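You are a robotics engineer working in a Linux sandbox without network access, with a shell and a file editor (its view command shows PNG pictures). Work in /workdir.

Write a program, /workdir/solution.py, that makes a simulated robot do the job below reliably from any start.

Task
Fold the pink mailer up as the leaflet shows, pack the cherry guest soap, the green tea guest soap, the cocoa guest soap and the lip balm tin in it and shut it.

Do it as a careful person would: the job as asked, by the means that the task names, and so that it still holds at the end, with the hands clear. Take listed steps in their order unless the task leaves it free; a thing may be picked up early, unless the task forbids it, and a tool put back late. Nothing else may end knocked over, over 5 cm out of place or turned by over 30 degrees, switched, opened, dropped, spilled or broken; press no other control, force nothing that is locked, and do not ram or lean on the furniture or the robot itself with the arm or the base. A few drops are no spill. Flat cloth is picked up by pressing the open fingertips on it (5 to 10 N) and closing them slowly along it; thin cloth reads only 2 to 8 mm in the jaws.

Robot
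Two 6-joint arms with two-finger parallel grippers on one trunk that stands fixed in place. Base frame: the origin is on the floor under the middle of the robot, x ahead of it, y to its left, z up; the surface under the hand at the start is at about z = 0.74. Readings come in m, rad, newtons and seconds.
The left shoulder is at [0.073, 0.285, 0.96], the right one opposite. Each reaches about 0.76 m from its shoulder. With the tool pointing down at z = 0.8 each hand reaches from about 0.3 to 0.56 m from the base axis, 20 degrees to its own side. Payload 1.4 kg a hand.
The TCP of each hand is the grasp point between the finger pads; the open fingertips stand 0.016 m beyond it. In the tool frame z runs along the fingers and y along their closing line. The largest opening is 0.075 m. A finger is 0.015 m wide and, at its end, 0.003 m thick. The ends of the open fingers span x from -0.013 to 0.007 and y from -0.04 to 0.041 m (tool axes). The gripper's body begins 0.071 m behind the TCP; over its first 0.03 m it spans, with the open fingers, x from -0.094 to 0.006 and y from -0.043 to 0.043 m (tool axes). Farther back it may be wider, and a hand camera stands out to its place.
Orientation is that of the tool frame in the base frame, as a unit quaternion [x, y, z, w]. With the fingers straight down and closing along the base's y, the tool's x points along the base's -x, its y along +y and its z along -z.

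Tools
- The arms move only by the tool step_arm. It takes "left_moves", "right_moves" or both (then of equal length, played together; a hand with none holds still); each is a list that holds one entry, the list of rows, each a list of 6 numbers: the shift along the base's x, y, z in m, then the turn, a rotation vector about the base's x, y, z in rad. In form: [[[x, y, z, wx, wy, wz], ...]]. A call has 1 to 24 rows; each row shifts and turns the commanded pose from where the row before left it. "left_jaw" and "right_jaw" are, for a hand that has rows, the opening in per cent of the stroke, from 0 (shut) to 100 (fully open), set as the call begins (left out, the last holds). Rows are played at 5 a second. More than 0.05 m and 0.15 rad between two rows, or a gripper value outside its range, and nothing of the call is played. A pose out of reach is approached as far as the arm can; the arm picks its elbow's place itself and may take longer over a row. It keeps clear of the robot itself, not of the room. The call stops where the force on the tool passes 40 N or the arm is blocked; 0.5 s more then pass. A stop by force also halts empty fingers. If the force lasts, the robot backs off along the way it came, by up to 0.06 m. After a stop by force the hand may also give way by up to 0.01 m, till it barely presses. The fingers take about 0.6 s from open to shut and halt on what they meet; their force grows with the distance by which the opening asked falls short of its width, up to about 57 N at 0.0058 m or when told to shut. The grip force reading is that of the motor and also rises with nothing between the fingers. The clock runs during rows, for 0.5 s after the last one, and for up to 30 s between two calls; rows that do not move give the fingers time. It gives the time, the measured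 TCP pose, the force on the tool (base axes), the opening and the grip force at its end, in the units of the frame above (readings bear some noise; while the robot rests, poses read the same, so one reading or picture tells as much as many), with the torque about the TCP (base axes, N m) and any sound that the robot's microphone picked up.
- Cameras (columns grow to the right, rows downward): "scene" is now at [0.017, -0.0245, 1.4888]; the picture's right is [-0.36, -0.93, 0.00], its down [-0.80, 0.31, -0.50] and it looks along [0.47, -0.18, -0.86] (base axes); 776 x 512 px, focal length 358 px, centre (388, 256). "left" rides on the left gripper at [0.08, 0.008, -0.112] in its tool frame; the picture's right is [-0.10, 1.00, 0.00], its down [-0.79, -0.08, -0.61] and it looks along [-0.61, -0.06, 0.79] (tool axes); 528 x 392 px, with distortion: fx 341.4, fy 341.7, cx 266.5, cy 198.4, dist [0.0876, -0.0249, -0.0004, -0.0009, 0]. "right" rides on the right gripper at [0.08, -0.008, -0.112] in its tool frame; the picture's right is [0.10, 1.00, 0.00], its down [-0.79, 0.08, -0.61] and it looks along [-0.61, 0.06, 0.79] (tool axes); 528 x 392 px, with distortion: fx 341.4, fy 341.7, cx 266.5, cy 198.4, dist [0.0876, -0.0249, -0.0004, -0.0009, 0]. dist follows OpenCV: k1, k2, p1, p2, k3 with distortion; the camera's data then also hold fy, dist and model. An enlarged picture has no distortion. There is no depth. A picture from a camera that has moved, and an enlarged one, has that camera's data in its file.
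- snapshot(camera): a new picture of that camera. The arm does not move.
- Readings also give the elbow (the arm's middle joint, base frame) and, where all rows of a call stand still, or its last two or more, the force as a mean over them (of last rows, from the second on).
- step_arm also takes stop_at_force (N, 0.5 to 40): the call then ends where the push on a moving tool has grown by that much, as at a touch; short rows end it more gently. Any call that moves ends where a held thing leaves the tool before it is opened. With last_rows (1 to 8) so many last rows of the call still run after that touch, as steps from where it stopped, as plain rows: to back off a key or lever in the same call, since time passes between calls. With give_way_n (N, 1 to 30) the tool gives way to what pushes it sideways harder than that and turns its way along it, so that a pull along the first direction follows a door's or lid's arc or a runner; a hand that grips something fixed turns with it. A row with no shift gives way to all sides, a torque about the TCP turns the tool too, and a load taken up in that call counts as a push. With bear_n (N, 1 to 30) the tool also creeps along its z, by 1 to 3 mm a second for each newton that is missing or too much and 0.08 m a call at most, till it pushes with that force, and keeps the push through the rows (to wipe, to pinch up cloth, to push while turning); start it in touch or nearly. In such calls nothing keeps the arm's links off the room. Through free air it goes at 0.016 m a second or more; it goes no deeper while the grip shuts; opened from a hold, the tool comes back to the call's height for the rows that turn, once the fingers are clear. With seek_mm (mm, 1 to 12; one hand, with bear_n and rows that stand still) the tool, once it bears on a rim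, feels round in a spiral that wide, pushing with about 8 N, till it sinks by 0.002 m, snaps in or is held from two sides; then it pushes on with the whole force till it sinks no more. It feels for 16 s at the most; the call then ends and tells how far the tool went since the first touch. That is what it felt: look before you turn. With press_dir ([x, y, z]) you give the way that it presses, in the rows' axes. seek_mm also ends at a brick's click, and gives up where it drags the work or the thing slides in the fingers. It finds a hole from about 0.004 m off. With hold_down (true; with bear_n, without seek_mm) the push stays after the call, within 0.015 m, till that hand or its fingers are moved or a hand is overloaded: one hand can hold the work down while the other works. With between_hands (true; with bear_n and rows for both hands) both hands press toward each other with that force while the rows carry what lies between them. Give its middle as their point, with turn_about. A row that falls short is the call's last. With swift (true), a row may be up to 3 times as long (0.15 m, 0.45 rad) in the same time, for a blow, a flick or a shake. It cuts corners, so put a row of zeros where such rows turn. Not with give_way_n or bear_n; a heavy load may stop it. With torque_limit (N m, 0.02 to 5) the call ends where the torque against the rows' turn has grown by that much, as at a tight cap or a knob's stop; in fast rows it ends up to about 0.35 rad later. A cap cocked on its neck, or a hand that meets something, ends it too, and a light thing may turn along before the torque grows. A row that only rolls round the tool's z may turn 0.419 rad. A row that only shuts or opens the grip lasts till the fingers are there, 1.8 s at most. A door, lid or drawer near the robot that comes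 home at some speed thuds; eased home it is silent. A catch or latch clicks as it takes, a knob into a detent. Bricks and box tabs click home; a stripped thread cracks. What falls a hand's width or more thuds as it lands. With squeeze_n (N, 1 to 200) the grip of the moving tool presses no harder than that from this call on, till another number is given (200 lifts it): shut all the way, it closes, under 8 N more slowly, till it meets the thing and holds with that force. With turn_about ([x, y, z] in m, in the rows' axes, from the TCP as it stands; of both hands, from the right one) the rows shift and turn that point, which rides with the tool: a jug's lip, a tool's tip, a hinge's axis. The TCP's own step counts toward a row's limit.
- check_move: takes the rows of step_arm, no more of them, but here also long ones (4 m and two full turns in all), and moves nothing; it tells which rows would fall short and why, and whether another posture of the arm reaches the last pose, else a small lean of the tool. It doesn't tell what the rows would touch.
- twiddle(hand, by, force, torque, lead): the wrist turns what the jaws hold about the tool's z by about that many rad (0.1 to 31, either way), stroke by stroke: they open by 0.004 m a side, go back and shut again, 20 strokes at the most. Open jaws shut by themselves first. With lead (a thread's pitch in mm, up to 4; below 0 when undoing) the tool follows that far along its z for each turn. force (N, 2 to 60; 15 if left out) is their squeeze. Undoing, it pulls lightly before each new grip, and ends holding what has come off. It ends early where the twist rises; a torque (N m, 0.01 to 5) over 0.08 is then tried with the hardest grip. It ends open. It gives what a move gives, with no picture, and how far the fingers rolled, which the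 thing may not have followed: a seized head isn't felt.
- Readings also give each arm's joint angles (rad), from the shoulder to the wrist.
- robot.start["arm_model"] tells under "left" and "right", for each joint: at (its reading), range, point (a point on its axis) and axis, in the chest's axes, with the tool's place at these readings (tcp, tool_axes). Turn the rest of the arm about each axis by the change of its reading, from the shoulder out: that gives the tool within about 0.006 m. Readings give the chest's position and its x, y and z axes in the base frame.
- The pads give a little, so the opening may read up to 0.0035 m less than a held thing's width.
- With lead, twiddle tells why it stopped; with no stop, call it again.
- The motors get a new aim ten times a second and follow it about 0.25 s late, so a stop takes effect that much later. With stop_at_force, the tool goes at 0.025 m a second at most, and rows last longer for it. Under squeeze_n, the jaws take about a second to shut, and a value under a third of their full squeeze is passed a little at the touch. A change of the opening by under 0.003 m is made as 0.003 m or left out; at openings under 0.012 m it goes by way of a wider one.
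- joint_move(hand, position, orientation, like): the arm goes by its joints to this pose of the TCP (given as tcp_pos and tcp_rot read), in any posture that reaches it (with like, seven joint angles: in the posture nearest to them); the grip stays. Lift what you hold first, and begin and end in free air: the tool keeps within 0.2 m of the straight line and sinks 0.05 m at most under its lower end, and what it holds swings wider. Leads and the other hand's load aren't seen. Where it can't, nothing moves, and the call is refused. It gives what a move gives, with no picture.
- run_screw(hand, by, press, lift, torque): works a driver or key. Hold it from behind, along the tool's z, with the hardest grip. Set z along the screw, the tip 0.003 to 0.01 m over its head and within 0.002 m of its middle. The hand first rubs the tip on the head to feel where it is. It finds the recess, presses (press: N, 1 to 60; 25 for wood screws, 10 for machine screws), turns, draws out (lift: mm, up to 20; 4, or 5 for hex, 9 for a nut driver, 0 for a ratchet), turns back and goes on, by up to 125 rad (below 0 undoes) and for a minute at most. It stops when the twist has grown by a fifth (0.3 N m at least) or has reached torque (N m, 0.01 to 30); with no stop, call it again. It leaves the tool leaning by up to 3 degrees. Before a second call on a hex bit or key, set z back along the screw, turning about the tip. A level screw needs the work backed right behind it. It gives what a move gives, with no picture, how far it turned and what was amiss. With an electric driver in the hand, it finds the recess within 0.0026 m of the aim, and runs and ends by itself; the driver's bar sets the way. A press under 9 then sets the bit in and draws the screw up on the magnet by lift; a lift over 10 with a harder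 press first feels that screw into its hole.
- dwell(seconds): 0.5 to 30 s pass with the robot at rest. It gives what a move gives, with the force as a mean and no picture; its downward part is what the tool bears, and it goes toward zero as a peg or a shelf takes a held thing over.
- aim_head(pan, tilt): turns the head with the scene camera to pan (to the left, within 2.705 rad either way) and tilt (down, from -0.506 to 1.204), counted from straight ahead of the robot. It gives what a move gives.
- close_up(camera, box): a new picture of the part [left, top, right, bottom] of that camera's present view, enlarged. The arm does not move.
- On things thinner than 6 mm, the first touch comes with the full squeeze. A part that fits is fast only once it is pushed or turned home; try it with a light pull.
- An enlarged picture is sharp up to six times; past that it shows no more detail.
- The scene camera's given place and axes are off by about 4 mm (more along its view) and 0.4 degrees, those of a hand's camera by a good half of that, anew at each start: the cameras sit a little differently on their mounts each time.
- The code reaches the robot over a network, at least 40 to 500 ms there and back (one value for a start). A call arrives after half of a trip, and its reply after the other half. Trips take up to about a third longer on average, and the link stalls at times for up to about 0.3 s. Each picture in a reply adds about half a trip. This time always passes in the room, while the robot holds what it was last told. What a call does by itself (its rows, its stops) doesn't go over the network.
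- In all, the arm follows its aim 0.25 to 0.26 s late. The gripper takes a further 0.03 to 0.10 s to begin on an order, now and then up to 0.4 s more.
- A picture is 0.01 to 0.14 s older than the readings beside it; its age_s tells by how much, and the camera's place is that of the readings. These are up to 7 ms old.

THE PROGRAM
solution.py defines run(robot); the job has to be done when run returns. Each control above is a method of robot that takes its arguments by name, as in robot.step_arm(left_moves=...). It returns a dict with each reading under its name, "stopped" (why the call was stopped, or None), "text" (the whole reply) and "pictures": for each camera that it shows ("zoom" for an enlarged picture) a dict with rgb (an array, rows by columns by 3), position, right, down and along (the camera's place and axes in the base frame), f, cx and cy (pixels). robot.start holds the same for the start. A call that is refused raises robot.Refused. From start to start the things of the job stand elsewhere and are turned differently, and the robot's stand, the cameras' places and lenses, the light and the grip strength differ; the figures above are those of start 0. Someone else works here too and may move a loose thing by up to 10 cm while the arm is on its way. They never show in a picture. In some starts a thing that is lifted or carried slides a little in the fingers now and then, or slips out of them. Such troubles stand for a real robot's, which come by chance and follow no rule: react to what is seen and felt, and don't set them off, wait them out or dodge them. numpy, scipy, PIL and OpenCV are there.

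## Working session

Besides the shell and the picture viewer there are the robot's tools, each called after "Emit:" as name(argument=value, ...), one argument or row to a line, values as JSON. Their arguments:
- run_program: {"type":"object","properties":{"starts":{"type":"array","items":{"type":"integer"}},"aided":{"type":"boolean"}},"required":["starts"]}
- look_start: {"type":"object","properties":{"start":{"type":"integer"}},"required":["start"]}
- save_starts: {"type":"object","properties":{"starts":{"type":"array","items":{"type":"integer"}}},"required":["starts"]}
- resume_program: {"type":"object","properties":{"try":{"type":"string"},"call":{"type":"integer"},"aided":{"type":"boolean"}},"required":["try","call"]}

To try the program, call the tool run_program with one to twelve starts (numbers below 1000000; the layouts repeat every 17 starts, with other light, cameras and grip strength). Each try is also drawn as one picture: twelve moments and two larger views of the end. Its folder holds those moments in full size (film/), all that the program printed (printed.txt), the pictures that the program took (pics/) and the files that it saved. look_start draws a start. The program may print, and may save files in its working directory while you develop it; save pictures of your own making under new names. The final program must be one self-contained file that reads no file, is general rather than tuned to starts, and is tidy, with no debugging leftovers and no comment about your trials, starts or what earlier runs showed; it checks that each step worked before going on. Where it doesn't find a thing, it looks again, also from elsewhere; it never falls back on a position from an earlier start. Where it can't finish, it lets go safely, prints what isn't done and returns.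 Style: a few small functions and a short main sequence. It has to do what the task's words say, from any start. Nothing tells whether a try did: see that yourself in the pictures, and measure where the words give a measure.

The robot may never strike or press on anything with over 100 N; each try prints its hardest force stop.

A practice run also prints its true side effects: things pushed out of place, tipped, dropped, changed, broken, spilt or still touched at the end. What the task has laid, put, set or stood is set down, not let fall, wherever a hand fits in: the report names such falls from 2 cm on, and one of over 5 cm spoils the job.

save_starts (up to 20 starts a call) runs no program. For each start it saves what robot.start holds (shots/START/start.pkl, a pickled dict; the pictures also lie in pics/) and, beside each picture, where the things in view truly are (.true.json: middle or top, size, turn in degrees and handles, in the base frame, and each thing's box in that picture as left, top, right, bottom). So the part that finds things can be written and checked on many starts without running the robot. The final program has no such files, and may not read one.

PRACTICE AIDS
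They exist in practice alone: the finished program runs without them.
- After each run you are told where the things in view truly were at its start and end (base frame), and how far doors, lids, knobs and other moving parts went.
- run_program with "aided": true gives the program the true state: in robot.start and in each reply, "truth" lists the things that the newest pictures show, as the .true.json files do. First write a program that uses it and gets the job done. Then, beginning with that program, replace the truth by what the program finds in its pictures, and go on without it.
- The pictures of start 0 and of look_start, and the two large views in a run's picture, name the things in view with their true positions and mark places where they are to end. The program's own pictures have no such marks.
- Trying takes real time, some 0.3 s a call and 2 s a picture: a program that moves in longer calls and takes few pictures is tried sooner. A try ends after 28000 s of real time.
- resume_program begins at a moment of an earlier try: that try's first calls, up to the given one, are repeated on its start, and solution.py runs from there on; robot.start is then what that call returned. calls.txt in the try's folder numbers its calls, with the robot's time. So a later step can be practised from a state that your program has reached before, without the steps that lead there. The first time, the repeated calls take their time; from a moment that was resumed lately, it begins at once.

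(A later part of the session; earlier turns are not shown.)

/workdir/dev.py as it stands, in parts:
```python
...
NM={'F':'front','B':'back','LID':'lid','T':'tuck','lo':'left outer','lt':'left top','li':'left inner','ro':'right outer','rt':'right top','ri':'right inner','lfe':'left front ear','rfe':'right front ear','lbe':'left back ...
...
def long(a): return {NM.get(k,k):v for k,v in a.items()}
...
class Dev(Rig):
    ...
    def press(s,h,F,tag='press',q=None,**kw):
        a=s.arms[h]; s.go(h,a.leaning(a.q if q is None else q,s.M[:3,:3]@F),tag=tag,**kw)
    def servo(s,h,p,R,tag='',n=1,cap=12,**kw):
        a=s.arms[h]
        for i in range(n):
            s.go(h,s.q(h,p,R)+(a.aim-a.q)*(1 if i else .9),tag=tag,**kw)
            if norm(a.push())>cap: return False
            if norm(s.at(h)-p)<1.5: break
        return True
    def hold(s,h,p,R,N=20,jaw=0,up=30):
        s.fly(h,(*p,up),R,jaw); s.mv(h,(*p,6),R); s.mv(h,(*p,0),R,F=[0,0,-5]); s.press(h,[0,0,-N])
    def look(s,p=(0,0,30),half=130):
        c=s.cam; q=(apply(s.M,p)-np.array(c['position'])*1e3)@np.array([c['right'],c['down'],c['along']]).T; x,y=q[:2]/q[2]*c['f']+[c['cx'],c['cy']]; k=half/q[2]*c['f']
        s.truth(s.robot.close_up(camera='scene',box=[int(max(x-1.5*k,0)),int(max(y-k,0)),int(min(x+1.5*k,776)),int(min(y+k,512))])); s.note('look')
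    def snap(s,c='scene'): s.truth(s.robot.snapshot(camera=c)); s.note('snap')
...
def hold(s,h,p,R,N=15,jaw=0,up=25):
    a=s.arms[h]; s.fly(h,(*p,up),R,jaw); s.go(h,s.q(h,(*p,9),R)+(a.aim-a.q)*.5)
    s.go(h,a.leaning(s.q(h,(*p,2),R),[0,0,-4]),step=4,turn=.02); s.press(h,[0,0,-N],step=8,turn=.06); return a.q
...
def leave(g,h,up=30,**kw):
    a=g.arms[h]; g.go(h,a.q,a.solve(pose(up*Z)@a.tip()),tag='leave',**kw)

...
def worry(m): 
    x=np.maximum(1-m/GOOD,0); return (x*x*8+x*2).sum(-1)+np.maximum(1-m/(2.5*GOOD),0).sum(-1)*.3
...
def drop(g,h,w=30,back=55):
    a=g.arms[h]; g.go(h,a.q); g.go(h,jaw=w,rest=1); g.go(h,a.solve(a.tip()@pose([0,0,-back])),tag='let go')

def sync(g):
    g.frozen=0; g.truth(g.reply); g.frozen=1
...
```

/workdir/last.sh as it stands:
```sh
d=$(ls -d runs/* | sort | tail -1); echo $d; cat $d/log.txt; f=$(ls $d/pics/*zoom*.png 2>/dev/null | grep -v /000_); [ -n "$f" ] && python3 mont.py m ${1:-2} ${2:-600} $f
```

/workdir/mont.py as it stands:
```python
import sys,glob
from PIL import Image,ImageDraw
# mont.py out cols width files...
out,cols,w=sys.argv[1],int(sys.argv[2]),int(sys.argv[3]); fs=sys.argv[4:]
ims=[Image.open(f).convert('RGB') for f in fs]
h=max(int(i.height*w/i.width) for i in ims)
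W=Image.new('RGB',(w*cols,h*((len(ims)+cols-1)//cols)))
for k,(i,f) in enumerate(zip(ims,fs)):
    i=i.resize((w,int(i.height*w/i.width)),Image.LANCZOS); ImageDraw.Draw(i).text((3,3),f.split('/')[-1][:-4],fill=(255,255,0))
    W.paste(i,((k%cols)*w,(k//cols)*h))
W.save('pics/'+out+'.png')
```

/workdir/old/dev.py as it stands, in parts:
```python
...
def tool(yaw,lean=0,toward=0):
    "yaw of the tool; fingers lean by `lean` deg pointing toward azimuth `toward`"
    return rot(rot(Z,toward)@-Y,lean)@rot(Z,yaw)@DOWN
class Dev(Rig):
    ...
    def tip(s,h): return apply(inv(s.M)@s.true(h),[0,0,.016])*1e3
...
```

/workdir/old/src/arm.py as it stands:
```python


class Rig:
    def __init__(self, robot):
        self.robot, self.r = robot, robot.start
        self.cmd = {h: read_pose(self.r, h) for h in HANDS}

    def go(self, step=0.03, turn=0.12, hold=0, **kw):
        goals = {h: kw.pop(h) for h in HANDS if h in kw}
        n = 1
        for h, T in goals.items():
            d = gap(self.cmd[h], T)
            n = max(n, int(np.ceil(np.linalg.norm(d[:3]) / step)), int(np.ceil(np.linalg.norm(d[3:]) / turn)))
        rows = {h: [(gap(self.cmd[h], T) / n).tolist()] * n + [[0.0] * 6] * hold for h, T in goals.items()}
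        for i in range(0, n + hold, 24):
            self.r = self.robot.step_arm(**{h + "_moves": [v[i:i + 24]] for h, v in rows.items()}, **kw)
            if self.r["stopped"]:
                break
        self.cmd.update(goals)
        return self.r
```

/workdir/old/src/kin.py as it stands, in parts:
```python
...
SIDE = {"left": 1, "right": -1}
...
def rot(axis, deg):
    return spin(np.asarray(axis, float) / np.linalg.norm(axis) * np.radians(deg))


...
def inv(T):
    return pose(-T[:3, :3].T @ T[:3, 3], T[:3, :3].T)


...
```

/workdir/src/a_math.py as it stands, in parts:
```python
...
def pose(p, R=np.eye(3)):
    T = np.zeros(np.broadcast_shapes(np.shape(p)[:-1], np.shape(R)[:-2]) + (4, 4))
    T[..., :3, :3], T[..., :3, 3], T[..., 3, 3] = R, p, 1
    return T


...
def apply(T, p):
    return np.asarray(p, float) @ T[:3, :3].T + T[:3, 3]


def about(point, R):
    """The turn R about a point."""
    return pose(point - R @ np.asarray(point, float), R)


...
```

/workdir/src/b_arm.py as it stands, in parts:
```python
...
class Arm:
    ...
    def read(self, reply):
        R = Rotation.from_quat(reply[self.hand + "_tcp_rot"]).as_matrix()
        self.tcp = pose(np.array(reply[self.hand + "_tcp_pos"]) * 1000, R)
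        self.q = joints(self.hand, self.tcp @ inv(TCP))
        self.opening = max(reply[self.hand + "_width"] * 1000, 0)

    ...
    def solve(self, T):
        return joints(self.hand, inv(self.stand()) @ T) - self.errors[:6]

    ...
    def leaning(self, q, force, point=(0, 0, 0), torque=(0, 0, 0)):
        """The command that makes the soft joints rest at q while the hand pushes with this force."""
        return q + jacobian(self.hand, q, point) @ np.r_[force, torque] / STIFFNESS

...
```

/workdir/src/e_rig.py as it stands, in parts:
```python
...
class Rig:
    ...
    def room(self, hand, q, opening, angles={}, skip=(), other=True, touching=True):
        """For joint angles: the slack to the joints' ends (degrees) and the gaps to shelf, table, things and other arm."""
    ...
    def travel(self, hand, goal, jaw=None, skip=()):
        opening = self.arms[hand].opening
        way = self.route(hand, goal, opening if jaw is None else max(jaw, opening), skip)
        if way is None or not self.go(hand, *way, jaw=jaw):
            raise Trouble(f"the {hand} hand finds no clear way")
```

```bash
cd /workdir; cat > solution.py <<'E'
exec(open('/workdir/dev.py').read())
def run(robot):
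    g=Dev(robot,14,('091_start14',138)); o='left'; h='right'; arm=g.arms[o]; s=SIDE[o]; sync(g); a=g.arms[h]
    def S(): T=inv(g.M)@arm.tip(); print('        ',[g.seen.get('left '+k) for k in ('outer','top','inner')],'palm',apply(T,[6,0,-87]),'in',apply(T,[0,-s*w/2,0]),T[:3,1].round(2)*100,file=g.log)
    W=g.M[:3,:3]; w=34; T0=arm.tip(); pt=np.array([0,-s*w/2,0]); tip=apply(T0,[0,-s*4.5,0])
    def Q(dz,f,N):
        R=W@rot(X,s*11)@W.T@T0[:3,:3]; q=arm.solve(pose(tip-dz*Z-R@pt,R))
        return arm.leaning(q,W@[0,s*f,0],pt)+arm.leaning(q,[0,0,-N],[6,0,-87])-q
    g.go(o,Q(0,6,0),jaw=w,step=10,rest=3,tag='out'); S()
    for dz,N in ((2,4),(4,8),(5,12),(5,15)):
        g.go(o,Q(dz,6,N),step=4,turn=.03,rest=1,tag=f'N{N}'); S()
        if g.angles['left top']>87: break
    g.go(o,arm.q); g.go(o,jaw=40,rest=3,tag='open');  g.snap()
    g.go(o,arm.solve(pose([0,0,70])@arm.tip()),tag='up'); g.snap()
E
```

```text
(no output)
```

Emit:
resume_program(
  try="runs/091_start14",
  call=138,
  aided=true,
)

```text
start 14: the program ran to its end; ended at 218 s after 10 calls; force stops 0; side effects: mailer right back ear is still touched; mailer left inner is still touched; picture: runs/096_start14/film.png
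truly, at the start (base frame, m): pink mailer middle [0.412, -0.109, 0.741], turned -109.0 degrees; cherry guest soap middle [0.509, 0.232, 0.757], turned 64.0 degrees; pink mailer inside top [0.416, -0.11, 0.743], turned -109.0 degrees; green tea guest soap middle [0.419, 0.276, 0.757], turned 64.0 degrees; cocoa guest soap middle [0.371, -0.4, 0.757], turned -90.0 degrees; lip balm tin middle [0.471, -0.4, 0.757], turned -90.0 degrees; pink mailer right outer wall middle [0.367, -0.236, 0.741], turned to 0.0 degrees (shut 90.0, open 0.0); pink mailer right wall top middle [0.356, -0.269, 0.741], turned to 0.0 degrees (shut 90.0, open 0.0); pink mailer right inner wall middle [0.344, -0.302, 0.741], turned to 0.0 degrees (shut 90.0, open 0.0); pink mailer right back ear middle [0.458, -0.261, 0.741], turned to 0.0 degrees (shut 90.0, open 0.0); pink mailer right front ear middle [0.28, -0.199, 0.741], turned to -0.0 degrees (shut 90.0, open 0.0); sample board middle [0.421, -0.4, 0.744], turned -90.0 degrees; pink mailer back wall middle [0.502, -0.14, 0.741], turned to -0.0 degrees (shut 90.0, open 0.0); pink mailer front wall middle [0.322, -0.077, 0.741], turned to 0.0 degrees (shut 90.0, open 0.0); pink mailer right lid wing middle [0.554, -0.281, 0.741], turned to 0.0 degrees (shut 90.0, open 0.0); pink mailer left front ear middle [0.365, 0.044, 0.741], turned to -0.0 degrees (shut 90.0, open 0.0)
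truly, at the end (base frame, m): pink mailer middle [0.419, -0.086, 0.743], turned -111.0 degrees; green tea guest soap middle [0.419, 0.276, 0.757], turned 64.0 degrees; cocoa guest soap middle [0.371, -0.4, 0.757], turned -90.0 degrees; lip balm tin middle [0.471, -0.4, 0.757], turned -90.0 degrees; pink mailer left wall top middle [0.46, 0.017, 0.809], turned to 46.6 degrees (shut 90.0, open 0.0); pink mailer right back ear middle [0.416, -0.212, 0.772], turned to 49.2 degrees (shut 90.0, open 0.0); pink mailer right outer wall middle [0.37, -0.212, 0.743], turned to 3.9 degrees (shut 90.0, open 0.0); pink mailer right wall top middle [0.358, -0.244, 0.745], turned to 1.0 degrees (shut 90.0, open 0.0); pink mailer left outer wall middle [0.459, 0.015, 0.775], turned to 80.3 degrees (shut 90.0, open 0.0); pink mailer left front ear middle [0.414, 0.025, 0.781], turned to 86.3 degrees (shut 90.0, open 0.0); pink mailer right front ear middle [0.329, -0.178, 0.777], turned to 51.6 degrees (shut 90.0, open 0.0); pink mailer right inner wall middle [0.345, -0.276, 0.748], turned to 1.1 degrees (shut 90.0, open 0.0); pink mailer left lid wing middle [0.522, -0.003, 0.871], turned to 0.2 degrees (shut 90.0, open 0.0); pink mailer right lid wing middle [0.437, -0.219, 0.868], turned to 1.3 degrees (shut 90.0, open 0.0); pink mailer lid middle [0.48, -0.111, 0.868], turned to -0.4 degrees (shut 90.0, open 0.0); pink mailer back wall middle [0.479, -0.11, 0.774], turned to 89.6 degrees (shut 90.0, open 0.0)
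truly, parts that move: pink mailer right outer wall turns from 90 (shut) to 0 (open) degrees: 0 at the start, 0 to 4.1 on the way, 3.9 at the end; pink mailer right wall top turns from 90 (shut) to 0 (open) degrees: 0 at the start, 0 to 1 on the way, 1 at the end; pink mailer right inner wall turns from 90 (shut) to 0 (open) degrees: 0 at the start, 0 to 1.1 on the way, 1.1 at the end; pink mailer right back ear turns from 90 (shut) to 0 (open) degrees: 0 at the start, 0 to 54.6 on the way, 49.2 at the end; pink mailer right front ear turns from 90 (shut) to 0 (open) degrees: -0 at the start, -0 to 51.6 on the way, 51.6 at the end; pink mailer back wall turns from 90 (shut) to 0 (open) degrees: -0 at the start, -0 to 90 on the way, 89.6 at the end; pink mailer front wall turns from 90 (shut) to 0 (open) degrees: 0 at the start, 0 to 0 on the way, 0 at the end; pink mailer right lid wing turns from 90 (shut) to 0 (open) degrees: 0 at the start, 0 to 1.3 on the way, 1.3 at the end
```

```bash
cd /workdir && sh last.sh 2 700 | cut -c1-220
```

```text
runs/096_start14
139 out l[ 18.3 123.6  24.7] P[-2.   5.2  2.4] w33.9/2 lo=89.6 li=104.5 rbe=49.8 lt=70.5 ro=3.6 M([0.418, -0.087, 0.744], -111.0, 1)
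         [89.6, 70.5, 104.5] palm [-50.6 109.5  76.1] in [ 19.2 106.9  21.3] [-5. 98. 20.]
140 N4 l[ 17.5 123.8  20.8] P[-1.2  5.2 -1.1] w33.8/2 rbe=49.2 M([0.418, -0.086, 0.742], -111.0, 0)
         [89.6, 70.5, 104.5] palm [-51.4 109.4  72.2] in [ 18.3 107.2  17.3] [-5. 98. 21.]
141 N8 l[ 16.3 123.5  16.3] P[-0.9  5.4 -3.9] w33.8/1 B=90 M([0.418, -0.086, 0.741], -111.0, 0)
         [89.6, 70.5, 104.6] palm [-52.5 109.2  68.1] in [ 17.  106.9  12.8] [-5. 98. 21.]
142 N12 l[ 14.8 123.8  14.8] P[ 0.2  5.6 -6.7] w33.8/2 
         [89.6, 70.5, 104.6] palm [-53.4 109.2  67.1] in [ 15.6 107.2  11.1] [-4. 98. 21.]
143 N15 l[ 14.4 123.7  14.1] P[ 0.6  5.8 -9.1] w33.8/2 
         [89.6, 70.5, 104.6] palm [-53.8 109.   66.5] in [ 15.2 107.1  10.5] [-5. 98. 22.]
144  l[ 17.5 120.6  18.8] P[ 0.4  0.3 -1. ] w33.8/1  M([0.418, -0.086, 0.742], -111.0, 0)
145 open l[ 17.5 120.2  19. ] P[ 0.5  0.4 -1.2] w39.9/1 li=100.7 lt=71.2 M([0.419, -0.086, 0.742], -111.0, 0)
146 snap  
147 up l[ 14.3 115.   80.1] P[-0.6  0.8  0.3] w39.8/0 lt=46.6 li=54.2 lo=80.4 lfe=86.3 LID=-0.4 M([0.419, -0.086, 0.743], -111.0, 1)
148 snap  B=89.6
```

```bash
cd /workdir; cat > solution.py <<'E'
exec(open('/workdir/dev.py').read())
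def run(robot):
    g=Dev(robot,14,('092_start14',138)); o='left'; h='right'; arm=g.arms[o]; s=SIDE[o]; sync(g); a=g.arms[h]
    def S(): T=inv(g.M)@arm.tip(); print('        ',[g.seen.get('left '+k) for k in ('outer','top','inner')],'palm',apply(T,[6,0,-87]),file=g.log)
    g.go(o,arm.q)
    for sq in (12,12,7,7,15,15,12):
        g.go(o,jaw=13,rest=2); g.go(o,jaw=0,rest=6,squeeze_n=sq,tag=f'S{sq}'); S()
    q0=arm.q; T0=arm.tip()
    for dz,N in ((2,5),(4,9),(5,13),(6,17),(6,20)):
        g.go(o,arm.leaning(arm.solve(pose([0,0,-dz])@T0),[0,0,-N],[6,0,-87]),step=4,turn=.03,rest=1,tag=f'N{N}'); S()
        if g.angles['left top']>87: break
    g.go(o,arm.q); g.go(o,jaw=30,rest=3,tag='open');  g.snap()
    g.go(o,arm.solve(pose([0,0,70])@arm.tip()),tag='up'); g.snap()
E
```

```text
(no output)
```

Emit:
resume_program(
  try="runs/092_start14",
  call=138,
  aided=true,
)

```text
start 14: the program ran to its end; ended at 245 s after 25 calls; force stops 0; side effects: mailer right back ear is still touched; picture: runs/097_start14/film.png
truly, at the start (base frame, m): pink mailer middle [0.412, -0.109, 0.741], turned -109.0 degrees; cherry guest soap middle [0.509, 0.232, 0.757], turned 64.0 degrees; pink mailer inside top [0.416, -0.11, 0.743], turned -109.0 degrees; green tea guest soap middle [0.419, 0.276, 0.757], turned 64.0 degrees; cocoa guest soap middle [0.371, -0.4, 0.757], turned -90.0 degrees; lip balm tin middle [0.471, -0.4, 0.757], turned -90.0 degrees; pink mailer right outer wall middle [0.367, -0.236, 0.741], turned to 0.0 degrees (shut 90.0, open 0.0); pink mailer right wall top middle [0.356, -0.269, 0.741], turned to 0.0 degrees (shut 90.0, open 0.0); pink mailer right inner wall middle [0.344, -0.302, 0.741], turned to 0.0 degrees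 (shut 90.0, open 0.0); pink mailer right back ear middle [0.458, -0.261, 0.741], turned to 0.0 degrees (shut 90.0, open 0.0); pink mailer right front ear middle [0.28, -0.199, 0.741], turned to -0.0 degrees (shut 90.0, open 0.0); sample board middle [0.421, -0.4, 0.744], turned -90.0 degrees; pink mailer back wall middle [0.502, -0.14, 0.741], turned to -0.0 degrees (shut 90.0, open 0.0); pink mailer front wall middle [0.322, -0.077, 0.741], turned to 0.0 degrees (shut 90.0, open 0.0); pink mailer right lid wing middle [0.554, -0.281, 0.741], turned to 0.0 degrees (shut 90.0, open 0.0); pink mailer left front ear middle [0.365, 0.044, 0.741], turned to -0.0 degrees (shut 90.0, open 0.0)
truly, at the end (base frame, m): pink mailer middle [0.417, -0.1, 0.742], turned -108.0 degrees; green tea guest soap middle [0.419, 0.276, 0.757], turned 64.0 degrees; cocoa guest soap middle [0.371, -0.4, 0.757], turned -90.0 degrees; lip balm tin middle [0.471, -0.4, 0.757], turned -90.0 degrees; pink mailer left wall top middle [0.449, -0.005, 0.806], turned to 69.4 degrees (shut 90.0, open 0.0); pink mailer right back ear middle [0.419, -0.223, 0.772], turned to 54.6 degrees (shut 90.0, open 0.0); pink mailer right outer wall middle [0.374, -0.228, 0.743], turned to 3.4 degrees (shut 90.0, open 0.0); pink mailer right wall top middle [0.363, -0.261, 0.746], turned to 1.0 degrees (shut 90.0, open 0.0); pink mailer left inner wall middle [0.447, -0.009, 0.776], turned to 109.1 degrees (shut 90.0, open 0.0); pink mailer left outer wall middle [0.45, -0.002, 0.773], turned to 89.9 degrees (shut 90.0, open 0.0); pink mailer right front ear middle [0.337, -0.197, 0.774], turned to 51.6 degrees (shut 90.0, open 0.0); pink mailer left lid wing middle [0.514, -0.011, 0.868], turned to 0.2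 degrees (shut 90.0, open 0.0); pink mailer left front ear middle [0.412, 0.007, 0.775], turned to 89.6 degrees (shut 90.0, open 0.0); pink mailer right inner wall middle [0.353, -0.293, 0.749], turned to 1.1 degrees (shut 90.0, open 0.0); pink mailer right lid wing middle [0.441, -0.23, 0.868], turned to 1.3 degrees (shut 90.0, open 0.0); pink mailer lid middle [0.478, -0.12, 0.867], turned to -0.4 degrees (shut 90.0, open 0.0)
truly, parts that move: pink mailer right outer wall turns from 90 (shut) to 0 (open) degrees: 0 at the start, 0 to 4.1 on the way, 3.4 at the end; pink mailer right wall top turns from 90 (shut) to 0 (open) degrees: 0 at the start, 0 to 1 on the way, 1 at the end; pink mailer right inner wall turns from 90 (shut) to 0 (open) degrees: 0 at the start, 0 to 1.1 on the way, 1.1 at the end; pink mailer right back ear turns from 90 (shut) to 0 (open) degrees: 0 at the start, 0 to 54.8 on the way, 54.6 at the end; pink mailer right front ear turns from 90 (shut) to 0 (open) degrees: -0 at the start, -0 to 51.6 on the way, 51.6 at the end; pink mailer back wall turns from 90 (shut) to 0 (open) degrees: -0 at the start, -0 to 90.3 on the way, 90.3 at the end; pink mailer front wall turns from 90 (shut) to 0 (open) degrees: 0 at the start, 0 to 0 on the way, 0 at the end; pink mailer right lid wing turns from 90 (shut) to 0 (open) degrees: 0 at the start, 0 to 1.3 on the way, 1.3 at the end
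```

```bash
cd /workdir && sh last.sh 2 700 | cut -c1-220
```

```text
runs/097_start14
139  l[19.9 99.7 18.4] P[-0.3  0.2  0.4] w13.3/14  M([0.417, -0.1, 0.741], -108.0, 0)
140  l[ 19.9 100.2  18.6] P[-0.2  0.1  0.3] w13.0/0 li=108.2 lt=69.4 lfe=89.6 M([0.417, -0.1, 0.742], -108.0, 0)
141 S12 l[ 19.9 100.7  18.7] P[-0.4  0.1  0.7] w8.5/38 li=110.2 lt=69.9 B=90
         [90.0, 69.9, 110.2] palm [-49.2 100.5  71.9]
142  l[ 20.1 100.9  18.7] P[-0.6  0.1  0.9] w12.6/0 li=109.3 lt=69.4
143 S12 l[ 20.  100.7  18.7] P[-0.4  0.1  0.7] w8.7/28 li=110.3
         [90.0, 69.7, 110.3] palm [-49.1 100.5  71.9]
144  l[ 20.  100.7  18.7] P[-0.4  0.1  0.7] w12.7/0 li=109.3
145 S7 l[ 20.1 100.6  18.7] P[-0.7  0.2  1.1] w8.7/27 li=110.4 ro=3.8 M([0.417, -0.1, 0.741], -108.0, 0)
         [90.0, 69.7, 110.4] palm [-49.1 100.6  71.9]
146  l[ 20.  100.4  18.7] P[-0.7  0.2  1. ] w12.7/0 li=108.3 M([0.417, -0.1, 0.742], -108.0, 0)
147 S7 l[ 20.1 100.6  18.7] P[-0.7  0.2  1.1] w8.9/25 li=110.3
         [90.0, 69.7, 110.3] palm [-49.1 100.6  71.9]
148  l[ 20.1 100.5  18.7] P[-0.7  0.2  1. ] w12.7/0 li=108.3
149 S15 l[ 20.1 100.5  18.7] P[-0.7  0.2  1. ] w8.9/20 li=110.5
         [90.0, 69.5, 110.5] palm [-49.  100.5  71.9]
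150  l[20.3 99.9 18.8] P[-0.8  0.3  1.1] w12.9/0 li=107.5
151 S15 l[ 20.3 100.4  18.8] P[-0.3  0.1  0.4] w8.9/16 li=110.5
         [90.0, 69.5, 110.5] palm [-48.9 100.1  71.8]
152  l[ 20.2 100.2  18.8] P[-0.6  0.2  0.7] w13.0/0 li=108.1
153 S12 l[ 20.1 100.5  18.5] P[-0.5  0.1  0.6] w8.5/37 li=110.6
         [90.0, 69.5, 110.6] palm [-49.1 100.3  71.5]
154 N5 l[19.1 99.6 17.1] P[ 1.5  0.2 -4.3] w8.5/37  M([0.417, -0.1, 0.741], -108.0, 0)
         [90.0, 69.5, 110.5] palm [-49.9  99.7  70.5]
155 N9 l[ 18.4 100.   16.2] P[ 2.9  0.1 -7.9] w8.5/36 
         [90.0, 69.5, 110.5] palm [-50.4  99.9  69.8]
156 N13 l[ 17.8 100.   15.1] P[  3.3   0.3 -10.7] w8.5/37 
         [90.0, 69.6, 110.5] palm [-50.8 100.1  68.9]
157 N17 l[ 17.3 100.5  14.2] P[  4.1   0.3 -13.9] w8.5/37 
         [90.0, 69.7, 110.4] palm [-51.2 100.6  68.1]
158 N20 l[ 16.1 100.8  12.5] P[  4.4   0.4 -16.1] w8.5/37 
         [90.0, 69.8, 110.3] palm [-52.1 100.8  66.8]
159  l[ 20.1 100.4  18.4] P[ 0.9 -0.3 -1.6] w8.5/37 lt=69.9
160 open l[20.2 99.5 18.6] P[ 0.7 -0.2 -1.7] w29.5/0 li=109.2 lt=69.4
161 snap  
162 up l[ 19.4 101.2  80.7] P[-2.1  0.1  2.6] w29.5/0 LID=-0.4 M([0.417, -0.1, 0.742], -108.0, 0)
163 snap  
```

```bash
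cd /workdir; cat > solution.py <<'E'
exec(open('/workdir/dev.py').read())
def run(robot):
    g=Dev(robot,14,('097_start14',153)); o='left'; h='right'; arm=g.arms[o]; s=SIDE[o]; sync(g); a=g.arms[h]
    def S(): T=inv(g.M)@arm.tip(); print('        ',[g.seen.get('left '+k) for k in ('outer','top','inner')],'palm',apply(T,[6,0,-87]),'pitch',np.degrees(np.arccos(-T[2,2])).round(1),g.reply['left_force'],file=g.log)
    q0=arm.q; T0=arm.tip()
    for Fp,Ft in ((14,4),(24,9),(34,14),(44,20),(54,27),(64,35)):
        q=arm.solve(about(T0[:3,3],rot(g.M[:3,1],-3))@T0)
        g.go(o,arm.leaning(q,[0,0,-Fp],[6,0,-87])+arm.leaning(q,[0,0,Ft])-q,step=4,turn=.03,rest=1,tag=f'N{Fp}'); S()
        if g.angles['left top']>87: break
    g.go(o,arm.q); g.go(o,jaw=30,rest=3,tag='open');  g.snap()
    g.go(o,arm.solve(pose([0,0,70])@arm.tip()),tag='up'); g.snap()
E
```

```text
(no output)
```

Emit:
resume_program(
  try="runs/097_start14",
  call=153,
  aided=true,
)

```text
start 14: the program ran to its end; ended at 244 s after 11 calls; force stops 0; side effects: mailer right back ear is still touched; picture: runs/098_start14/film.png
truly, at the start (base frame, m): pink mailer middle [0.412, -0.109, 0.741], turned -109.0 degrees; cherry guest soap middle [0.509, 0.232, 0.757], turned 64.0 degrees; pink mailer inside top [0.416, -0.11, 0.743], turned -109.0 degrees; green tea guest soap middle [0.419, 0.276, 0.757], turned 64.0 degrees; cocoa guest soap middle [0.371, -0.4, 0.757], turned -90.0 degrees; lip balm tin middle [0.471, -0.4, 0.757], turned -90.0 degrees; pink mailer right outer wall middle [0.367, -0.236, 0.741], turned to 0.0 degrees (shut 90.0, open 0.0); pink mailer right wall top middle [0.356, -0.269, 0.741], turned to 0.0 degrees (shut 90.0, open 0.0); pink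 mailer right inner wall middle [0.344, -0.302, 0.741], turned to 0.0 degrees (shut 90.0, open 0.0); pink mailer right back ear middle [0.458, -0.261, 0.741], turned to 0.0 degrees (shut 90.0, open 0.0); pink mailer right front ear middle [0.28, -0.199, 0.741], turned to -0.0 degrees (shut 90.0, open 0.0); sample board middle [0.421, -0.4, 0.744], turned -90.0 degrees; pink mailer back wall middle [0.502, -0.14, 0.741], turned to -0.0 degrees (shut 90.0, open 0.0); pink mailer front wall middle [0.322, -0.077, 0.741], turned to 0.0 degrees (shut 90.0, open 0.0); pink mailer right lid wing middle [0.554, -0.281, 0.741], turned to 0.0 degrees (shut 90.0, open 0.0); pink mailer left front ear middle [0.365, 0.044, 0.741], turned to -0.0 degrees (shut 90.0, open 0.0)
truly, at the end (base frame, m): pink mailer middle [0.416, -0.099, 0.742], turned -109.0 degrees; green tea guest soap middle [0.419, 0.276, 0.757], turned 64.0 degrees; cocoa guest soap middle [0.371, -0.4, 0.757], turned -90.0 degrees; lip balm tin middle [0.471, -0.4, 0.757], turned -90.0 degrees; pink mailer left wall top middle [0.448, -0.004, 0.806], turned to 79.8 degrees (shut 90.0, open 0.0); pink mailer right back ear middle [0.417, -0.222, 0.771], turned to 53.8 degrees (shut 90.0, open 0.0); pink mailer right outer wall middle [0.373, -0.227, 0.743], turned to 2.5 degrees (shut 90.0, open 0.0); pink mailer right wall top middle [0.362, -0.26, 0.744], turned to 1.0 degrees (shut 90.0, open 0.0); pink mailer left inner wall middle [0.447, -0.008, 0.775], turned to 99.4 degrees (shut 90.0, open 0.0); pink mailer left outer wall middle [0.449, -0.001, 0.774], turned to 89.6 degrees (shut 90.0, open 0.0); pink mailer right front ear middle [0.336, -0.196, 0.774], turned to 51.5 degrees (shut 90.0, open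 0.0); pink mailer left lid wing middle [0.513, -0.01, 0.869], turned to 0.2 degrees (shut 90.0, open 0.0); pink mailer left front ear middle [0.412, 0.008, 0.775], turned to 89.6 degrees (shut 90.0, open 0.0); pink mailer right inner wall middle [0.351, -0.292, 0.747], turned to 1.0 degrees (shut 90.0, open 0.0); pink mailer right lid wing middle [0.438, -0.229, 0.868], turned to 1.3 degrees (shut 90.0, open 0.0); pink mailer lid middle [0.476, -0.119, 0.867], turned to -0.6 degrees (shut 90.0, open 0.0)
truly, parts that move: pink mailer right outer wall turns from 90 (shut) to 0 (open) degrees: 0 at the start, 0 to 4.2 on the way, 2.5 at the end; pink mailer right wall top turns from 90 (shut) to 0 (open) degrees: 0 at the start, 0 to 1 on the way, 1 at the end; pink mailer right inner wall turns from 90 (shut) to 0 (open) degrees: 0 at the start, 0 to 1.1 on the way, 1 at the end; pink mailer right back ear turns from 90 (shut) to 0 (open) degrees: 0 at the start, 0 to 54.8 on the way, 53.8 at the end; pink mailer right front ear turns from 90 (shut) to 0 (open) degrees: -0 at the start, -0 to 51.6 on the way, 51.5 at the end; pink mailer back wall turns from 90 (shut) to 0 (open) degrees: -0 at the start, -0 to 90.9 on the way, 90.9 at the end; pink mailer front wall turns from 90 (shut) to 0 (open) degrees: 0 at the start, 0 to 0 on the way, 0 at the end; pink mailer right lid wing turns from 90 (shut) to 0 (open) degrees: 0 at the start, 0 to 1.3 on the way, 1.3 at the end
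```

```bash
cd /workdir && sh last.sh 2 700 | cut -c1-220
```

```text
runs/098_start14
154 N14 l[ 18.  100.   17.9] P[ 2.9  0.4 -4.7] w8.5/38  M([0.417, -0.1, 0.743], -108.0, 1)
         [90.0, 69.8, 110.2] palm [-52.2  99.9  69.7] pitch 49.6 [4.5, -5.1, 14.6]
155 N24 l[ 17.2 100.1  17.4] P[ 4.   0.6 -7.3] w8.5/37 li=109.5 lt=70.6 M([0.417, -0.099, 0.743], -108.0, 1)
         [89.9, 70.6, 109.5] palm [-53.1  99.8  69. ] pitch 49.7 [2.7, -2.0, 18.1]
156 N34 l[ 16.2 100.5  16.4] P[  5.1   0.8 -10. ] w8.5/38 li=108.4 lt=71.8 ro=4.2
         [89.9, 71.8, 108.4] palm [-54.2 100.1  67.8] pitch 49.9 [2.9, -2.1, 22.7]
157 N44 l[ 15.8 100.9  15.9] P[  6.3   0.9 -11.6] w8.5/38 li=107 lt=73.2 M([0.418, -0.099, 0.743], -108.0, 2)
         [89.9, 73.2, 107.0] palm [-54.7 100.2  67.2] pitch 50.0 [0.0, -0.9, 24.1]
158 N54 l[ 15.8 101.1  15.6] P[  7.1   1.2 -11.7] w8.5/38 li=105.8 lt=74.5
         [89.8, 74.5, 105.8] palm [-54.7 100.5  66.8] pitch 50.1 [-0.1, 0.3, 26.4]
159 N64 l[ 17.1 101.6  16.1] P[  7.4   1.3 -10.6] w8.7/38 li=102.1 lt=78.3
         [89.7, 78.3, 102.1] palm [-54.  100.7  66.7] pitch 50.6 [-0.8, 1.3, 28.0]
160  l[ 19.4 100.6  20.3] P[ 1.1 -0.2 -1.3] w8.7/38 li=100.5 lt=79.9
161 open l[ 20.  100.5  21. ] P[ 0.5 -0.  -0.7] w29.7/0 li=99.4 rbe=53.8 ro=2.5 B=90.8 M([0.416, -0.099, 0.742], -109.0, 0)
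162 snap  
163 up l[ 17.9 101.2  82.8] P[-1.9  0.2  1.9] w29.7/0 LID=-0.6
164 snap  
```

```bash
cd /workdir; cat > solution.py <<'E'
exec(open('/workdir/dev.py').read())
def run(robot):
    g=Dev(robot,14,('098_start14',163)); o='left'; h='right'; arm=g.arms[o]; s=SIDE[o]; sync(g); a=g.arms[h]
    R=rot(X,15)@rot(Y,-20)@tool(0)
    g.go(o,g.q(o,(0,99,90),R),jaw=0,squeeze_n=200); g.servo(o,(0,99,76),R,n=2)
    for N in (6,14,22):
        g.go(o,arm.leaning(g.q(o,(0,99,67),R),[0,0,-N]),step=6,turn=.04,rest=1,tag=f'N{N}')
    g.press(o,[0,0,-16])
    drop(g,h,w=25,back=60); sync(g)
    s=-1; best=[]
    for az in (90,-90):
      for pitch in (10,20):
        for lam in (0,15,30):
            R=rot(X,-s*lam)@rot(Y,-pitch)@tool(az); q=np.array([g.q(h,(0,s*v,42),R) for v in (155,103)])
            m=g.room(h,q,62,skip=[NM[k] for k in ('rfe','rbe')]).min(0); best.append((worry(m),az,pitch,lam,m))
    best.sort(key=lambda b:b[0]); print(*best[:3],sep='\n',file=g.log); _,az,pitch,lam,_=best[0]
    R=rot(X,-s*lam)@rot(Y,-pitch)@tool(az)
    g.travel(h,g.q(h,(0,s*155,42),R),jaw=62); g.look((0,-100,50),130)
    for v in (125,110,102,97): g.go(h,g.q(h,(0,s*v,42),R),step=8,tag=f'v{v}')
    g.look((0,-100,50),130)
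    g.go(h,g.q(h,(0,s*110,50),R),g.q(h,(-10,s*115,120),R),tag='up'); g.look((0,-100,50),130)
E
```

```text
(no output)
```

Emit:
resume_program(
  try="runs/098_start14",
  call=163,
  aided=true,
)

```text
start 14: the program ran to its end; ended at 269 s after 19 calls; force stops 0; side effects: mailer lid is still touched; mailer flap is still touched; picture: runs/099_start14/film.png
truly, at the start (base frame, m): pink mailer middle [0.412, -0.109, 0.741], turned -109.0 degrees; cherry guest soap middle [0.509, 0.232, 0.757], turned 64.0 degrees; pink mailer inside top [0.416, -0.11, 0.743], turned -109.0 degrees; green tea guest soap middle [0.419, 0.276, 0.757], turned 64.0 degrees; cocoa guest soap middle [0.371, -0.4, 0.757], turned -90.0 degrees; lip balm tin middle [0.471, -0.4, 0.757], turned -90.0 degrees; pink mailer right outer wall middle [0.367, -0.236, 0.741], turned to 0.0 degrees (shut 90.0, open 0.0); pink mailer right wall top middle [0.356, -0.269, 0.741], turned to 0.0 degrees (shut 90.0, open 0.0); pink mailer right inner wall middle [0.344, -0.302, 0.741], turned to 0.0 degrees (shut 90.0, open 0.0); pink mailer right back ear middle [0.458, -0.261, 0.741], turned to 0.0 degrees (shut 90.0, open 0.0); pink mailer right front ear middle [0.28, -0.199, 0.741], turned to -0.0 degrees (shut 90.0, open 0.0); sample board middle [0.421, -0.4, 0.744], turned -90.0 degrees; pink mailer back wall middle [0.502, -0.14, 0.741], turned to -0.0 degrees (shut 90.0, open 0.0); pink mailer front wall middle [0.322, -0.077, 0.741], turned to 0.0 degrees (shut 90.0, open 0.0); pink mailer right lid wing middle [0.554, -0.281, 0.741], turned to 0.0 degrees (shut 90.0, open 0.0); pink mailer left front ear middle [0.365, 0.044, 0.741], turned to -0.0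 degrees (shut 90.0, open 0.0)
truly, at the end (base frame, m): pink mailer middle [0.419, -0.096, 0.742], turned -112.0 degrees; cherry guest soap middle [0.509, 0.233, 0.757], turned 66.0 degrees; pink mailer inside top [0.422, -0.098, 0.743], turned -112.0 degrees; green tea guest soap middle [0.419, 0.276, 0.757], turned 64.0 degrees; cocoa guest soap middle [0.371, -0.4, 0.757], turned -90.0 degrees; lip balm tin middle [0.471, -0.4, 0.757], turned -90.0 degrees; pink mailer left wall top middle [0.456, -0.003, 0.805], turned to 79.8 degrees (shut 90.0, open 0.0); pink mailer left inner wall middle [0.455, -0.007, 0.775], turned to 99.4 degrees (shut 90.0, open 0.0); pink mailer left outer wall middle [0.457, 0.0, 0.773], turned to 89.6 degrees (shut 90.0, open 0.0); pink mailer left back ear middle [0.492, -0.018, 0.775], turned to 89.5 degrees (shut 90.0, open 0.0); pink mailer left front ear middle [0.42, 0.011, 0.775], turned to 89.5 degrees (shut 90.0, open 0.0); pink mailer back wall middle [0.481, -0.122, 0.773], turned to 83.9 degrees (shut 90.0, open 0.0); pink mailer right lid wing middle [0.446, -0.232, 0.868], turned to 1.3 degrees (shut 90.0, open 0.0); pink mailer right front ear middle [0.336, -0.188, 0.775], turned to 56.9 degrees (shut 90.0, open 0.0); pink mailer front wall middle [0.356, -0.071, 0.773], turned to 83.8 degrees (shut 90.0, open 0.0); pink mailer left lid wing middle [0.532, -0.017, 0.868], turned to 0.2 degrees (shut 90.0, open 0.0)
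truly, parts that move: pink mailer right outer wall turns from 90 (shut) to 0 (open) degrees: 0 at the start, 0 to 13.6 on the way, 13.6 at the end; pink mailer right wall top turns from 90 (shut) to 0 (open) degrees: 0 at the start, 0 to 1 on the way, 0.9 at the end; pink mailer right inner wall turns from 90 (shut) to 0 (open) degrees: 0 at the start, 0 to 1.1 on the way, 1 at the end; pink mailer right back ear turns from 90 (shut) to 0 (open) degrees: 0 at the start, 0 to 90.2 on the way, 90.2 at the end; pink mailer right front ear turns from 90 (shut) to 0 (open) degrees: -0 at the start, -0 to 111 on the way, 56.9 at the end; pink mailer back wall turns from 90 (shut) to 0 (open) degrees: -0 at the start, -0 to 91 on the way, 83.9 at the end; pink mailer front wall turns from 90 (shut) to 0 (open) degrees: 0 at the start, 0 to 83.8 on the way, 83.8 at the end; pink mailer right lid wing turns from 90 (shut) to 0 (open) degrees: 0 at the start, 0 to 1.3 on the way, 1.3 at the end
```

```bash
cd /workdir && sh last.sh 3 520 | cut -c1-220
```

```text
runs/099_start14
164  l[-0.6 99.7 93.6] P[-0.4  0.   1.4] LID=-1.7 M([0.417, -0.099, 0.742], -109.0, 0)
165  l[ 0.7 97.1 79.7] P[ 0.7  0.3 -1.5] LID=-2.3
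166  l[ 1.6 98.5 77.8] P[ 1.1  0.4 -2.6] 
167 N6 l[ 3.9 91.6 67.6] P[-0.2  1.  -5.4] rbe=52.4 F=83.8 M([0.419, -0.098, 0.742], -110.0, 0)
168 N14 l[ 5.  83.9 61.6] P[-1.1  1.9 -9.9]  M([0.42, -0.098, 0.742], -111.0, 0)
169 N22 l[ 7.9 74.8 55.8] P[ -1.7   2.6 -15.4] 
170 press l[10.4 66.  54. ] P[ -0.4   1.2 -14.1] 
171  r[  30.3 -127.    28.2] P[ 0.6  0.2 -1. ] w1.9/58 rbe=51.8
172  r[  31.1 -127.8   28.9] P[ 1.1  0.7 -1.7] w25.0/0 ro=11.4 rfe=53.4 B=84 M([0.419, -0.096, 0.742], -112.0, 0)
173 let go r[  -7.3 -154.9   63.8] P[-4.5 -3.   5.6] w25.0/0 rfe=51.8
(np.float64(0.1391063852767247), 90, 10, 30, array([ 32.6, 109.4,  65.2,  23.9,  48.6]))
(np.float64(0.322391042851092), 90, 20, 30, array([23.6, 89.1, 58.6, 14.6, 50.1]))
(np.float64(0.992734897741653), 90, 20, 15, array([ 33. , 100.3,  60.7,  14.2,  24.4]))
174  r[  -1.6 -155.3   42.4] P[-0.5 -0.6  2.1] w61.9/0 
175 look  
176 v125 r[  -4.  -129.4   41.5] P[-0.1  0.1  0.7] w62.1/0 rfe=63.5 ro=13.6 rbe=60
177 v110 r[  -2.7 -115.7   41.3] P[ 0.1  0.8 -0.7] w61.9/0 rfe=87.3 rbe=74.8
178 v102 r[  -2.9 -109.    40.8] P[ 0.3  1.  -1.4] w61.9/0 rfe=100.5 rbe=83.5
179 v97 r[  -3.8 -104.    40.8] P[ 0.2  1.1 -0.4] w62.1/0 rfe=111 rbe=90.1
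180 look  lbe=89.5
181 up r[ -10.8 -118.   113.6] P[-1.7 -1.3  5.6] w61.9/0 rfe=56.9 LID=2.1
182 look  
```

View /workdir/pics/m.png

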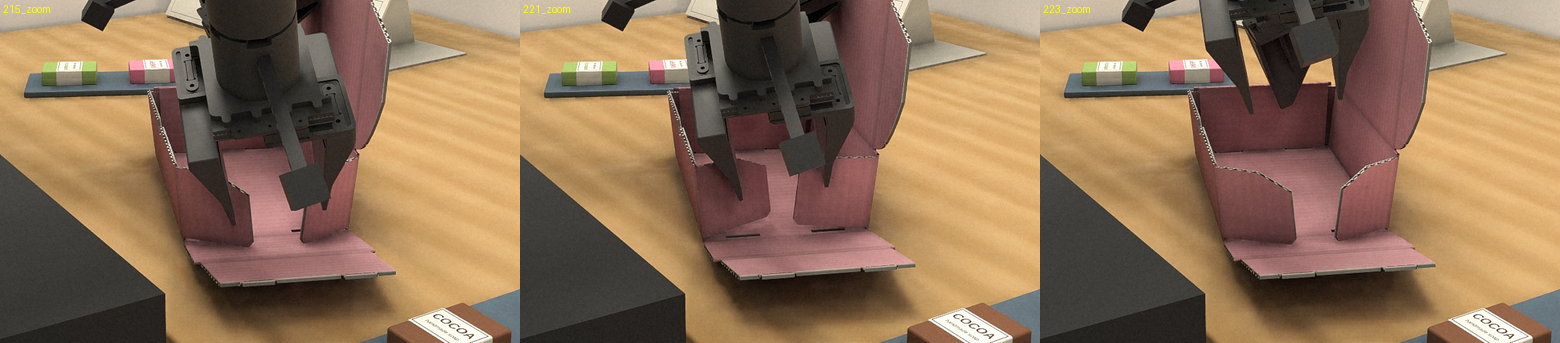

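```bash
cd /workdir
cat >> dev.py <<'E'

def pickR(g,h,cands,pts,w,skip=(),st={},other=True,off=(0,0,0)):
    "cands: (label, R[, cost]); pts: tip places"
    R=np.array([c[1] for c in cands]); T=pose(np.array(pts,float)[:,None]-R@np.array(off,float),R[None])
    m=g.room(h,g.arms[h].solve(g.M@T),w,long(st),[NM.get(k,k) for k in skip],other).min(0); c=worry(m)+np.array([k[2] if len(k)>2 else 0 for k in cands]); i=c.argmin()
    print('   pick',h,cands[i][0],f'{c[i]:.1f}',m[i],file=g.log,flush=True); return R[i]
def ori(s,az,pitch,lam): return rot(X,-s*lam)@rot(Y,-pitch)@tool(s*az)
def seat(g,o,v=99.5):
    s=SIDE[o]; arm=g.arms[o]
    R=pickR(g,o,[((az,p),ori(s,az,p,0),p/50) for az in (70,90,110,-70,-90,-110) for p in (0,10,20)],[(-15,s*v,68)],0)
    g.travel(o,g.q(o,(-15,s*v,92),R),jaw=0); g.servo(o,(-15,s*v,76),R,n=2)
    for N in (6,15,24):
        g.go(o,arm.leaning(g.q(o,(-15,s*v,67),R),[0,0,-N]),step=6,turn=.04,rest=1,tag=f'N{N}')
    leave(g,o)
E
cat > solution.py <<'E'
exec(open('/workdir/dev.py').read())
def run(robot):
    g=Dev(robot,14,('098_start14',163)); o='left'; h='right'; arm=g.arms[o]; s=SIDE[o]; sync(g); a=g.arms[h]
    seat(g,o)
    g.go(h,a.q); g.go(h,jaw=22,rest=1); g.go(h,a.solve(pose(25*Z)@a.tip()@pose([0,0,-50])),tag='let go'); sync(g)
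    s=-1
    Rh=pickR(g,h,[((az,p,l),ori(s,az,p,l)) for az in range(-180,180,30) for p in (0,15) for l in (25,)],[(0,s*218,3),(0,s*218,50)],0,other=False)
    g.hold(h,(0,s*218),Rh,N=8,up=55); sync(g)
    R=pickR(g,o,[((az,p,l),ori(s,az,p,l),p/30) for az in (90,-90) for p in (0,5,10) for l in (-40,-30,-20,-10)],[(0,s*150,30),(0,s*85,5)],56,skip=('rfe','rbe'))
    g.travel(o,g.q(o,(0,s*152,32),R),jaw=56); g.look((0,-100,50),150)
    g.go(o,g.q(o,(0,s*115,30),R),g.q(o,(0,s*84,14),R),step=12,tag='ears')
    g.go(o,arm.leaning(g.q(o,(0,s*84,2),R),[0,0,-4]),step=5,turn=.03); g.press(o,[0,0,-12],step=8,turn=.06)
    leave(g,h,45); g.look((0,-100,50),150)
E
```

```text
(no output)
```

Emit:
resume_program(
  try="runs/098_start14",
  call=163,
  aided=true,
)

```text
start 14: the program ran to its end; ended at 280 s after 21 calls; force stops 0; side effects: mailer right front ear is still touched; mailer right back ear is still touched; picture: runs/100_start14/film.png
truly, at the start (base frame, m): pink mailer middle [0.412, -0.109, 0.741], turned -109.0 degrees; cherry guest soap middle [0.509, 0.232, 0.757], turned 64.0 degrees; pink mailer inside top [0.416, -0.11, 0.743], turned -109.0 degrees; green tea guest soap middle [0.419, 0.276, 0.757], turned 64.0 degrees; cocoa guest soap middle [0.371, -0.4, 0.757], turned -90.0 degrees; lip balm tin middle [0.471, -0.4, 0.757], turned -90.0 degrees; pink mailer right outer wall middle [0.367, -0.236, 0.741], turned to 0.0 degrees (shut 90.0, open 0.0); pink mailer right wall top middle [0.356, -0.269, 0.741], turned to 0.0 degrees (shut 90.0, open 0.0); pink mailer right inner wall middle [0.344, -0.302, 0.741], turned to 0.0 degrees (shut 90.0, open 0.0); pink mailer right back ear middle [0.458, -0.261, 0.741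], turned to 0.0 degrees (shut 90.0, open 0.0); pink mailer right front ear middle [0.28, -0.199, 0.741], turned to -0.0 degrees (shut 90.0, open 0.0); sample board middle [0.421, -0.4, 0.744], turned -90.0 degrees; pink mailer back wall middle [0.502, -0.14, 0.741], turned to -0.0 degrees (shut 90.0, open 0.0); pink mailer front wall middle [0.322, -0.077, 0.741], turned to 0.0 degrees (shut 90.0, open 0.0); pink mailer right lid wing middle [0.554, -0.281, 0.741], turned to 0.0 degrees (shut 90.0, open 0.0); pink mailer left front ear middle [0.365, 0.044, 0.741], turned to -0.0 degrees (shut 90.0, open 0.0)
truly, at the end (base frame, m): pink mailer middle [0.415, -0.097, 0.741], turned -110.0 degrees; cherry guest soap middle [0.509, 0.233, 0.757], turned 66.0 degrees; green tea guest soap middle [0.419, 0.276, 0.757], turned 64.0 degrees; cocoa guest soap middle [0.371, -0.4, 0.757], turned -90.0 degrees; lip balm tin middle [0.471, -0.4, 0.757], turned -90.0 degrees; pink mailer right inner wall middle [0.346, -0.287, 0.761], turned to 0.2 degrees (shut 90.0, open 0.0); pink mailer right back ear middle [0.413, -0.205, 0.772], turned to 86.0 degrees (shut 90.0, open 0.0); pink mailer right front ear middle [0.349, -0.165, 0.772], turned to 116.6 degrees (shut 90.0, open 0.0); pink mailer right outer wall middle [0.369, -0.223, 0.748], turned to 11.4 degrees (shut 90.0, open 0.0); pink mailer right wall top middle [0.357, -0.255, 0.755], turned to -0.4 degrees (shut 90.0, open 0.0); pink mailer right lid wing middle [0.435, -0.227, 0.868], turned to 1.3 degrees (shut 90.0, open 0.0); pink mailer front wall middle [0.355, -0.075, 0.773], turned to 88.5 degrees (shut 90.0, open 0.0); pink mailer back wall middle [0.475, -0.119, 0.773], turned to 90.3 degrees (shut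 90.0, open 0.0); sample board middle [0.421, -0.4, 0.744], turned -90.0 degrees; pink mailer lid middle [0.475, -0.119, 0.867], turned to -0.5 degrees (shut 90.0, open 0.0); pink mailer left inner wall middle [0.449, -0.006, 0.773], turned to 88.0 degrees (shut 90.0, open 0.0)
truly, parts that move: pink mailer right outer wall turns from 90 (shut) to 0 (open) degrees: 0 at the start, 0 to 11.4 on the way, 11.4 at the end; pink mailer right wall top turns from 90 (shut) to 0 (open) degrees: 0 at the start, -0.7 to 1 on the way, -0.4 at the end; pink mailer right inner wall turns from 90 (shut) to 0 (open) degrees: 0 at the start, 0 to 1 on the way, 0.2 at the end; pink mailer right back ear turns from 90 (shut) to 0 (open) degrees: 0 at the start, 0 to 86.2 on the way, 86 at the end; pink mailer right front ear turns from 90 (shut) to 0 (open) degrees: -0 at the start, -0 to 116.7 on the way, 116.6 at the end; pink mailer back wall turns from 90 (shut) to 0 (open) degrees: -0 at the start, -0 to 90.9 on the way, 90.3 at the end; pink mailer front wall turns from 90 (shut) to 0 (open) degrees: 0 at the start, 0 to 88.6 on the way, 88.5 at the end; pink mailer right lid wing turns from 90 (shut) to 0 (open) degrees: 0 at the start, 0 to 1.3 on the way, 1.3 at the end
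```

```bash
cd /workdir && sh last.sh 2 700 | cut -c1-220
```

```text
runs/100_start14
   pick left (-110, 10) 0.2 [ 33.1 168.7  98.1  27.8 115. ]
164  l[-16.4  95.1  94.1] P[ 0.3  0.6 -0.4]  M([0.416, -0.099, 0.742], -109.0, 0)
165  l[-14.   97.8  78.5] P[ 1.6  0.7 -3.2] F=83.8
166  l[-13.3 100.7  75.6] P[ 1.5  0.6 -3.2] 
167 N6 l[-19.5  99.2  64.4] P[ 0.3  0.2 -5.4] li=98.9 M([0.416, -0.099, 0.741], -109.0, 0) [heard: click, click]
168 N15 l[-21.5 100.   61.7] P[  0.1   0.2 -13.9] lt=84.5 li=95.1 F=86.2
169 N24 l[-24.3 100.5  57.9] P[ -0.5   0.2 -21.8] lt=92.4 li=88
170 leave l[-29.2 104.7  76.3] P[-0.8 -0.9  2. ] lt=91.4 M([0.416, -0.099, 0.742], -109.0, 0)
171  r[  29.5 -126.8   28.4] P[ 1.4  0.7 -1.9] w1.9/59 
172  r[  29.9 -127.3   28.5] P[ 1.1  0.7 -1.6] w22.1/0  M([0.415, -0.097, 0.741], -110.0, 0)
173 let go r[  -1.5 -149.7   84. ] P[-3.7 -2.4  3.8] w22.1/0 
   pick right (-90, 0, 25) 0.0 [ 39.  117.6  33.3  21.8  99. ]
174  r[  -1.3 -216.6   56.2] P[-0.  -0.5  2.5] 
175  r[   1.1 -217.2   12. ] P[0.2 0.  1. ] 
176  r[  -1.9 -217.8    3.8] P[ 0.3  0.  -2.6] ri=-0 rt=-0.7 ro=0.4 rbe=53.3
177 press r[  -2.1 -218.4    3.4] P[-0.   0.1 -7.5] 
   pick left (90, 10, -40) 14.6 [ 27.4 128.7  25.5   2.3   4.8]
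178  l[   3.9 -151.7   41. ] P[ 0.6 -1.5 -1.7] w56.3/0 rfe=50.8 F=87.5
179 look  
180 ears l[  -0.3 -121.9   42.7] P[ 1.5  3.6 -2.3] w56.1/0 rfe=116.2 rbe=86.2 F=87.9
181  l[  -1.2 -122.3   40.8] P[ 3.   1.9 -8.3] w55.9/0 rbe=85.7 F=88.6 B=90.2
182 press l[  -4.6 -123.4   39.5] P[  0.2   0.2 -11.7] w55.9/0 rfe=116.7
183 leave r[  -5.  -218.8   44.9] P[-0.  -0.6  1.6] ro=11.4
184 look  
```

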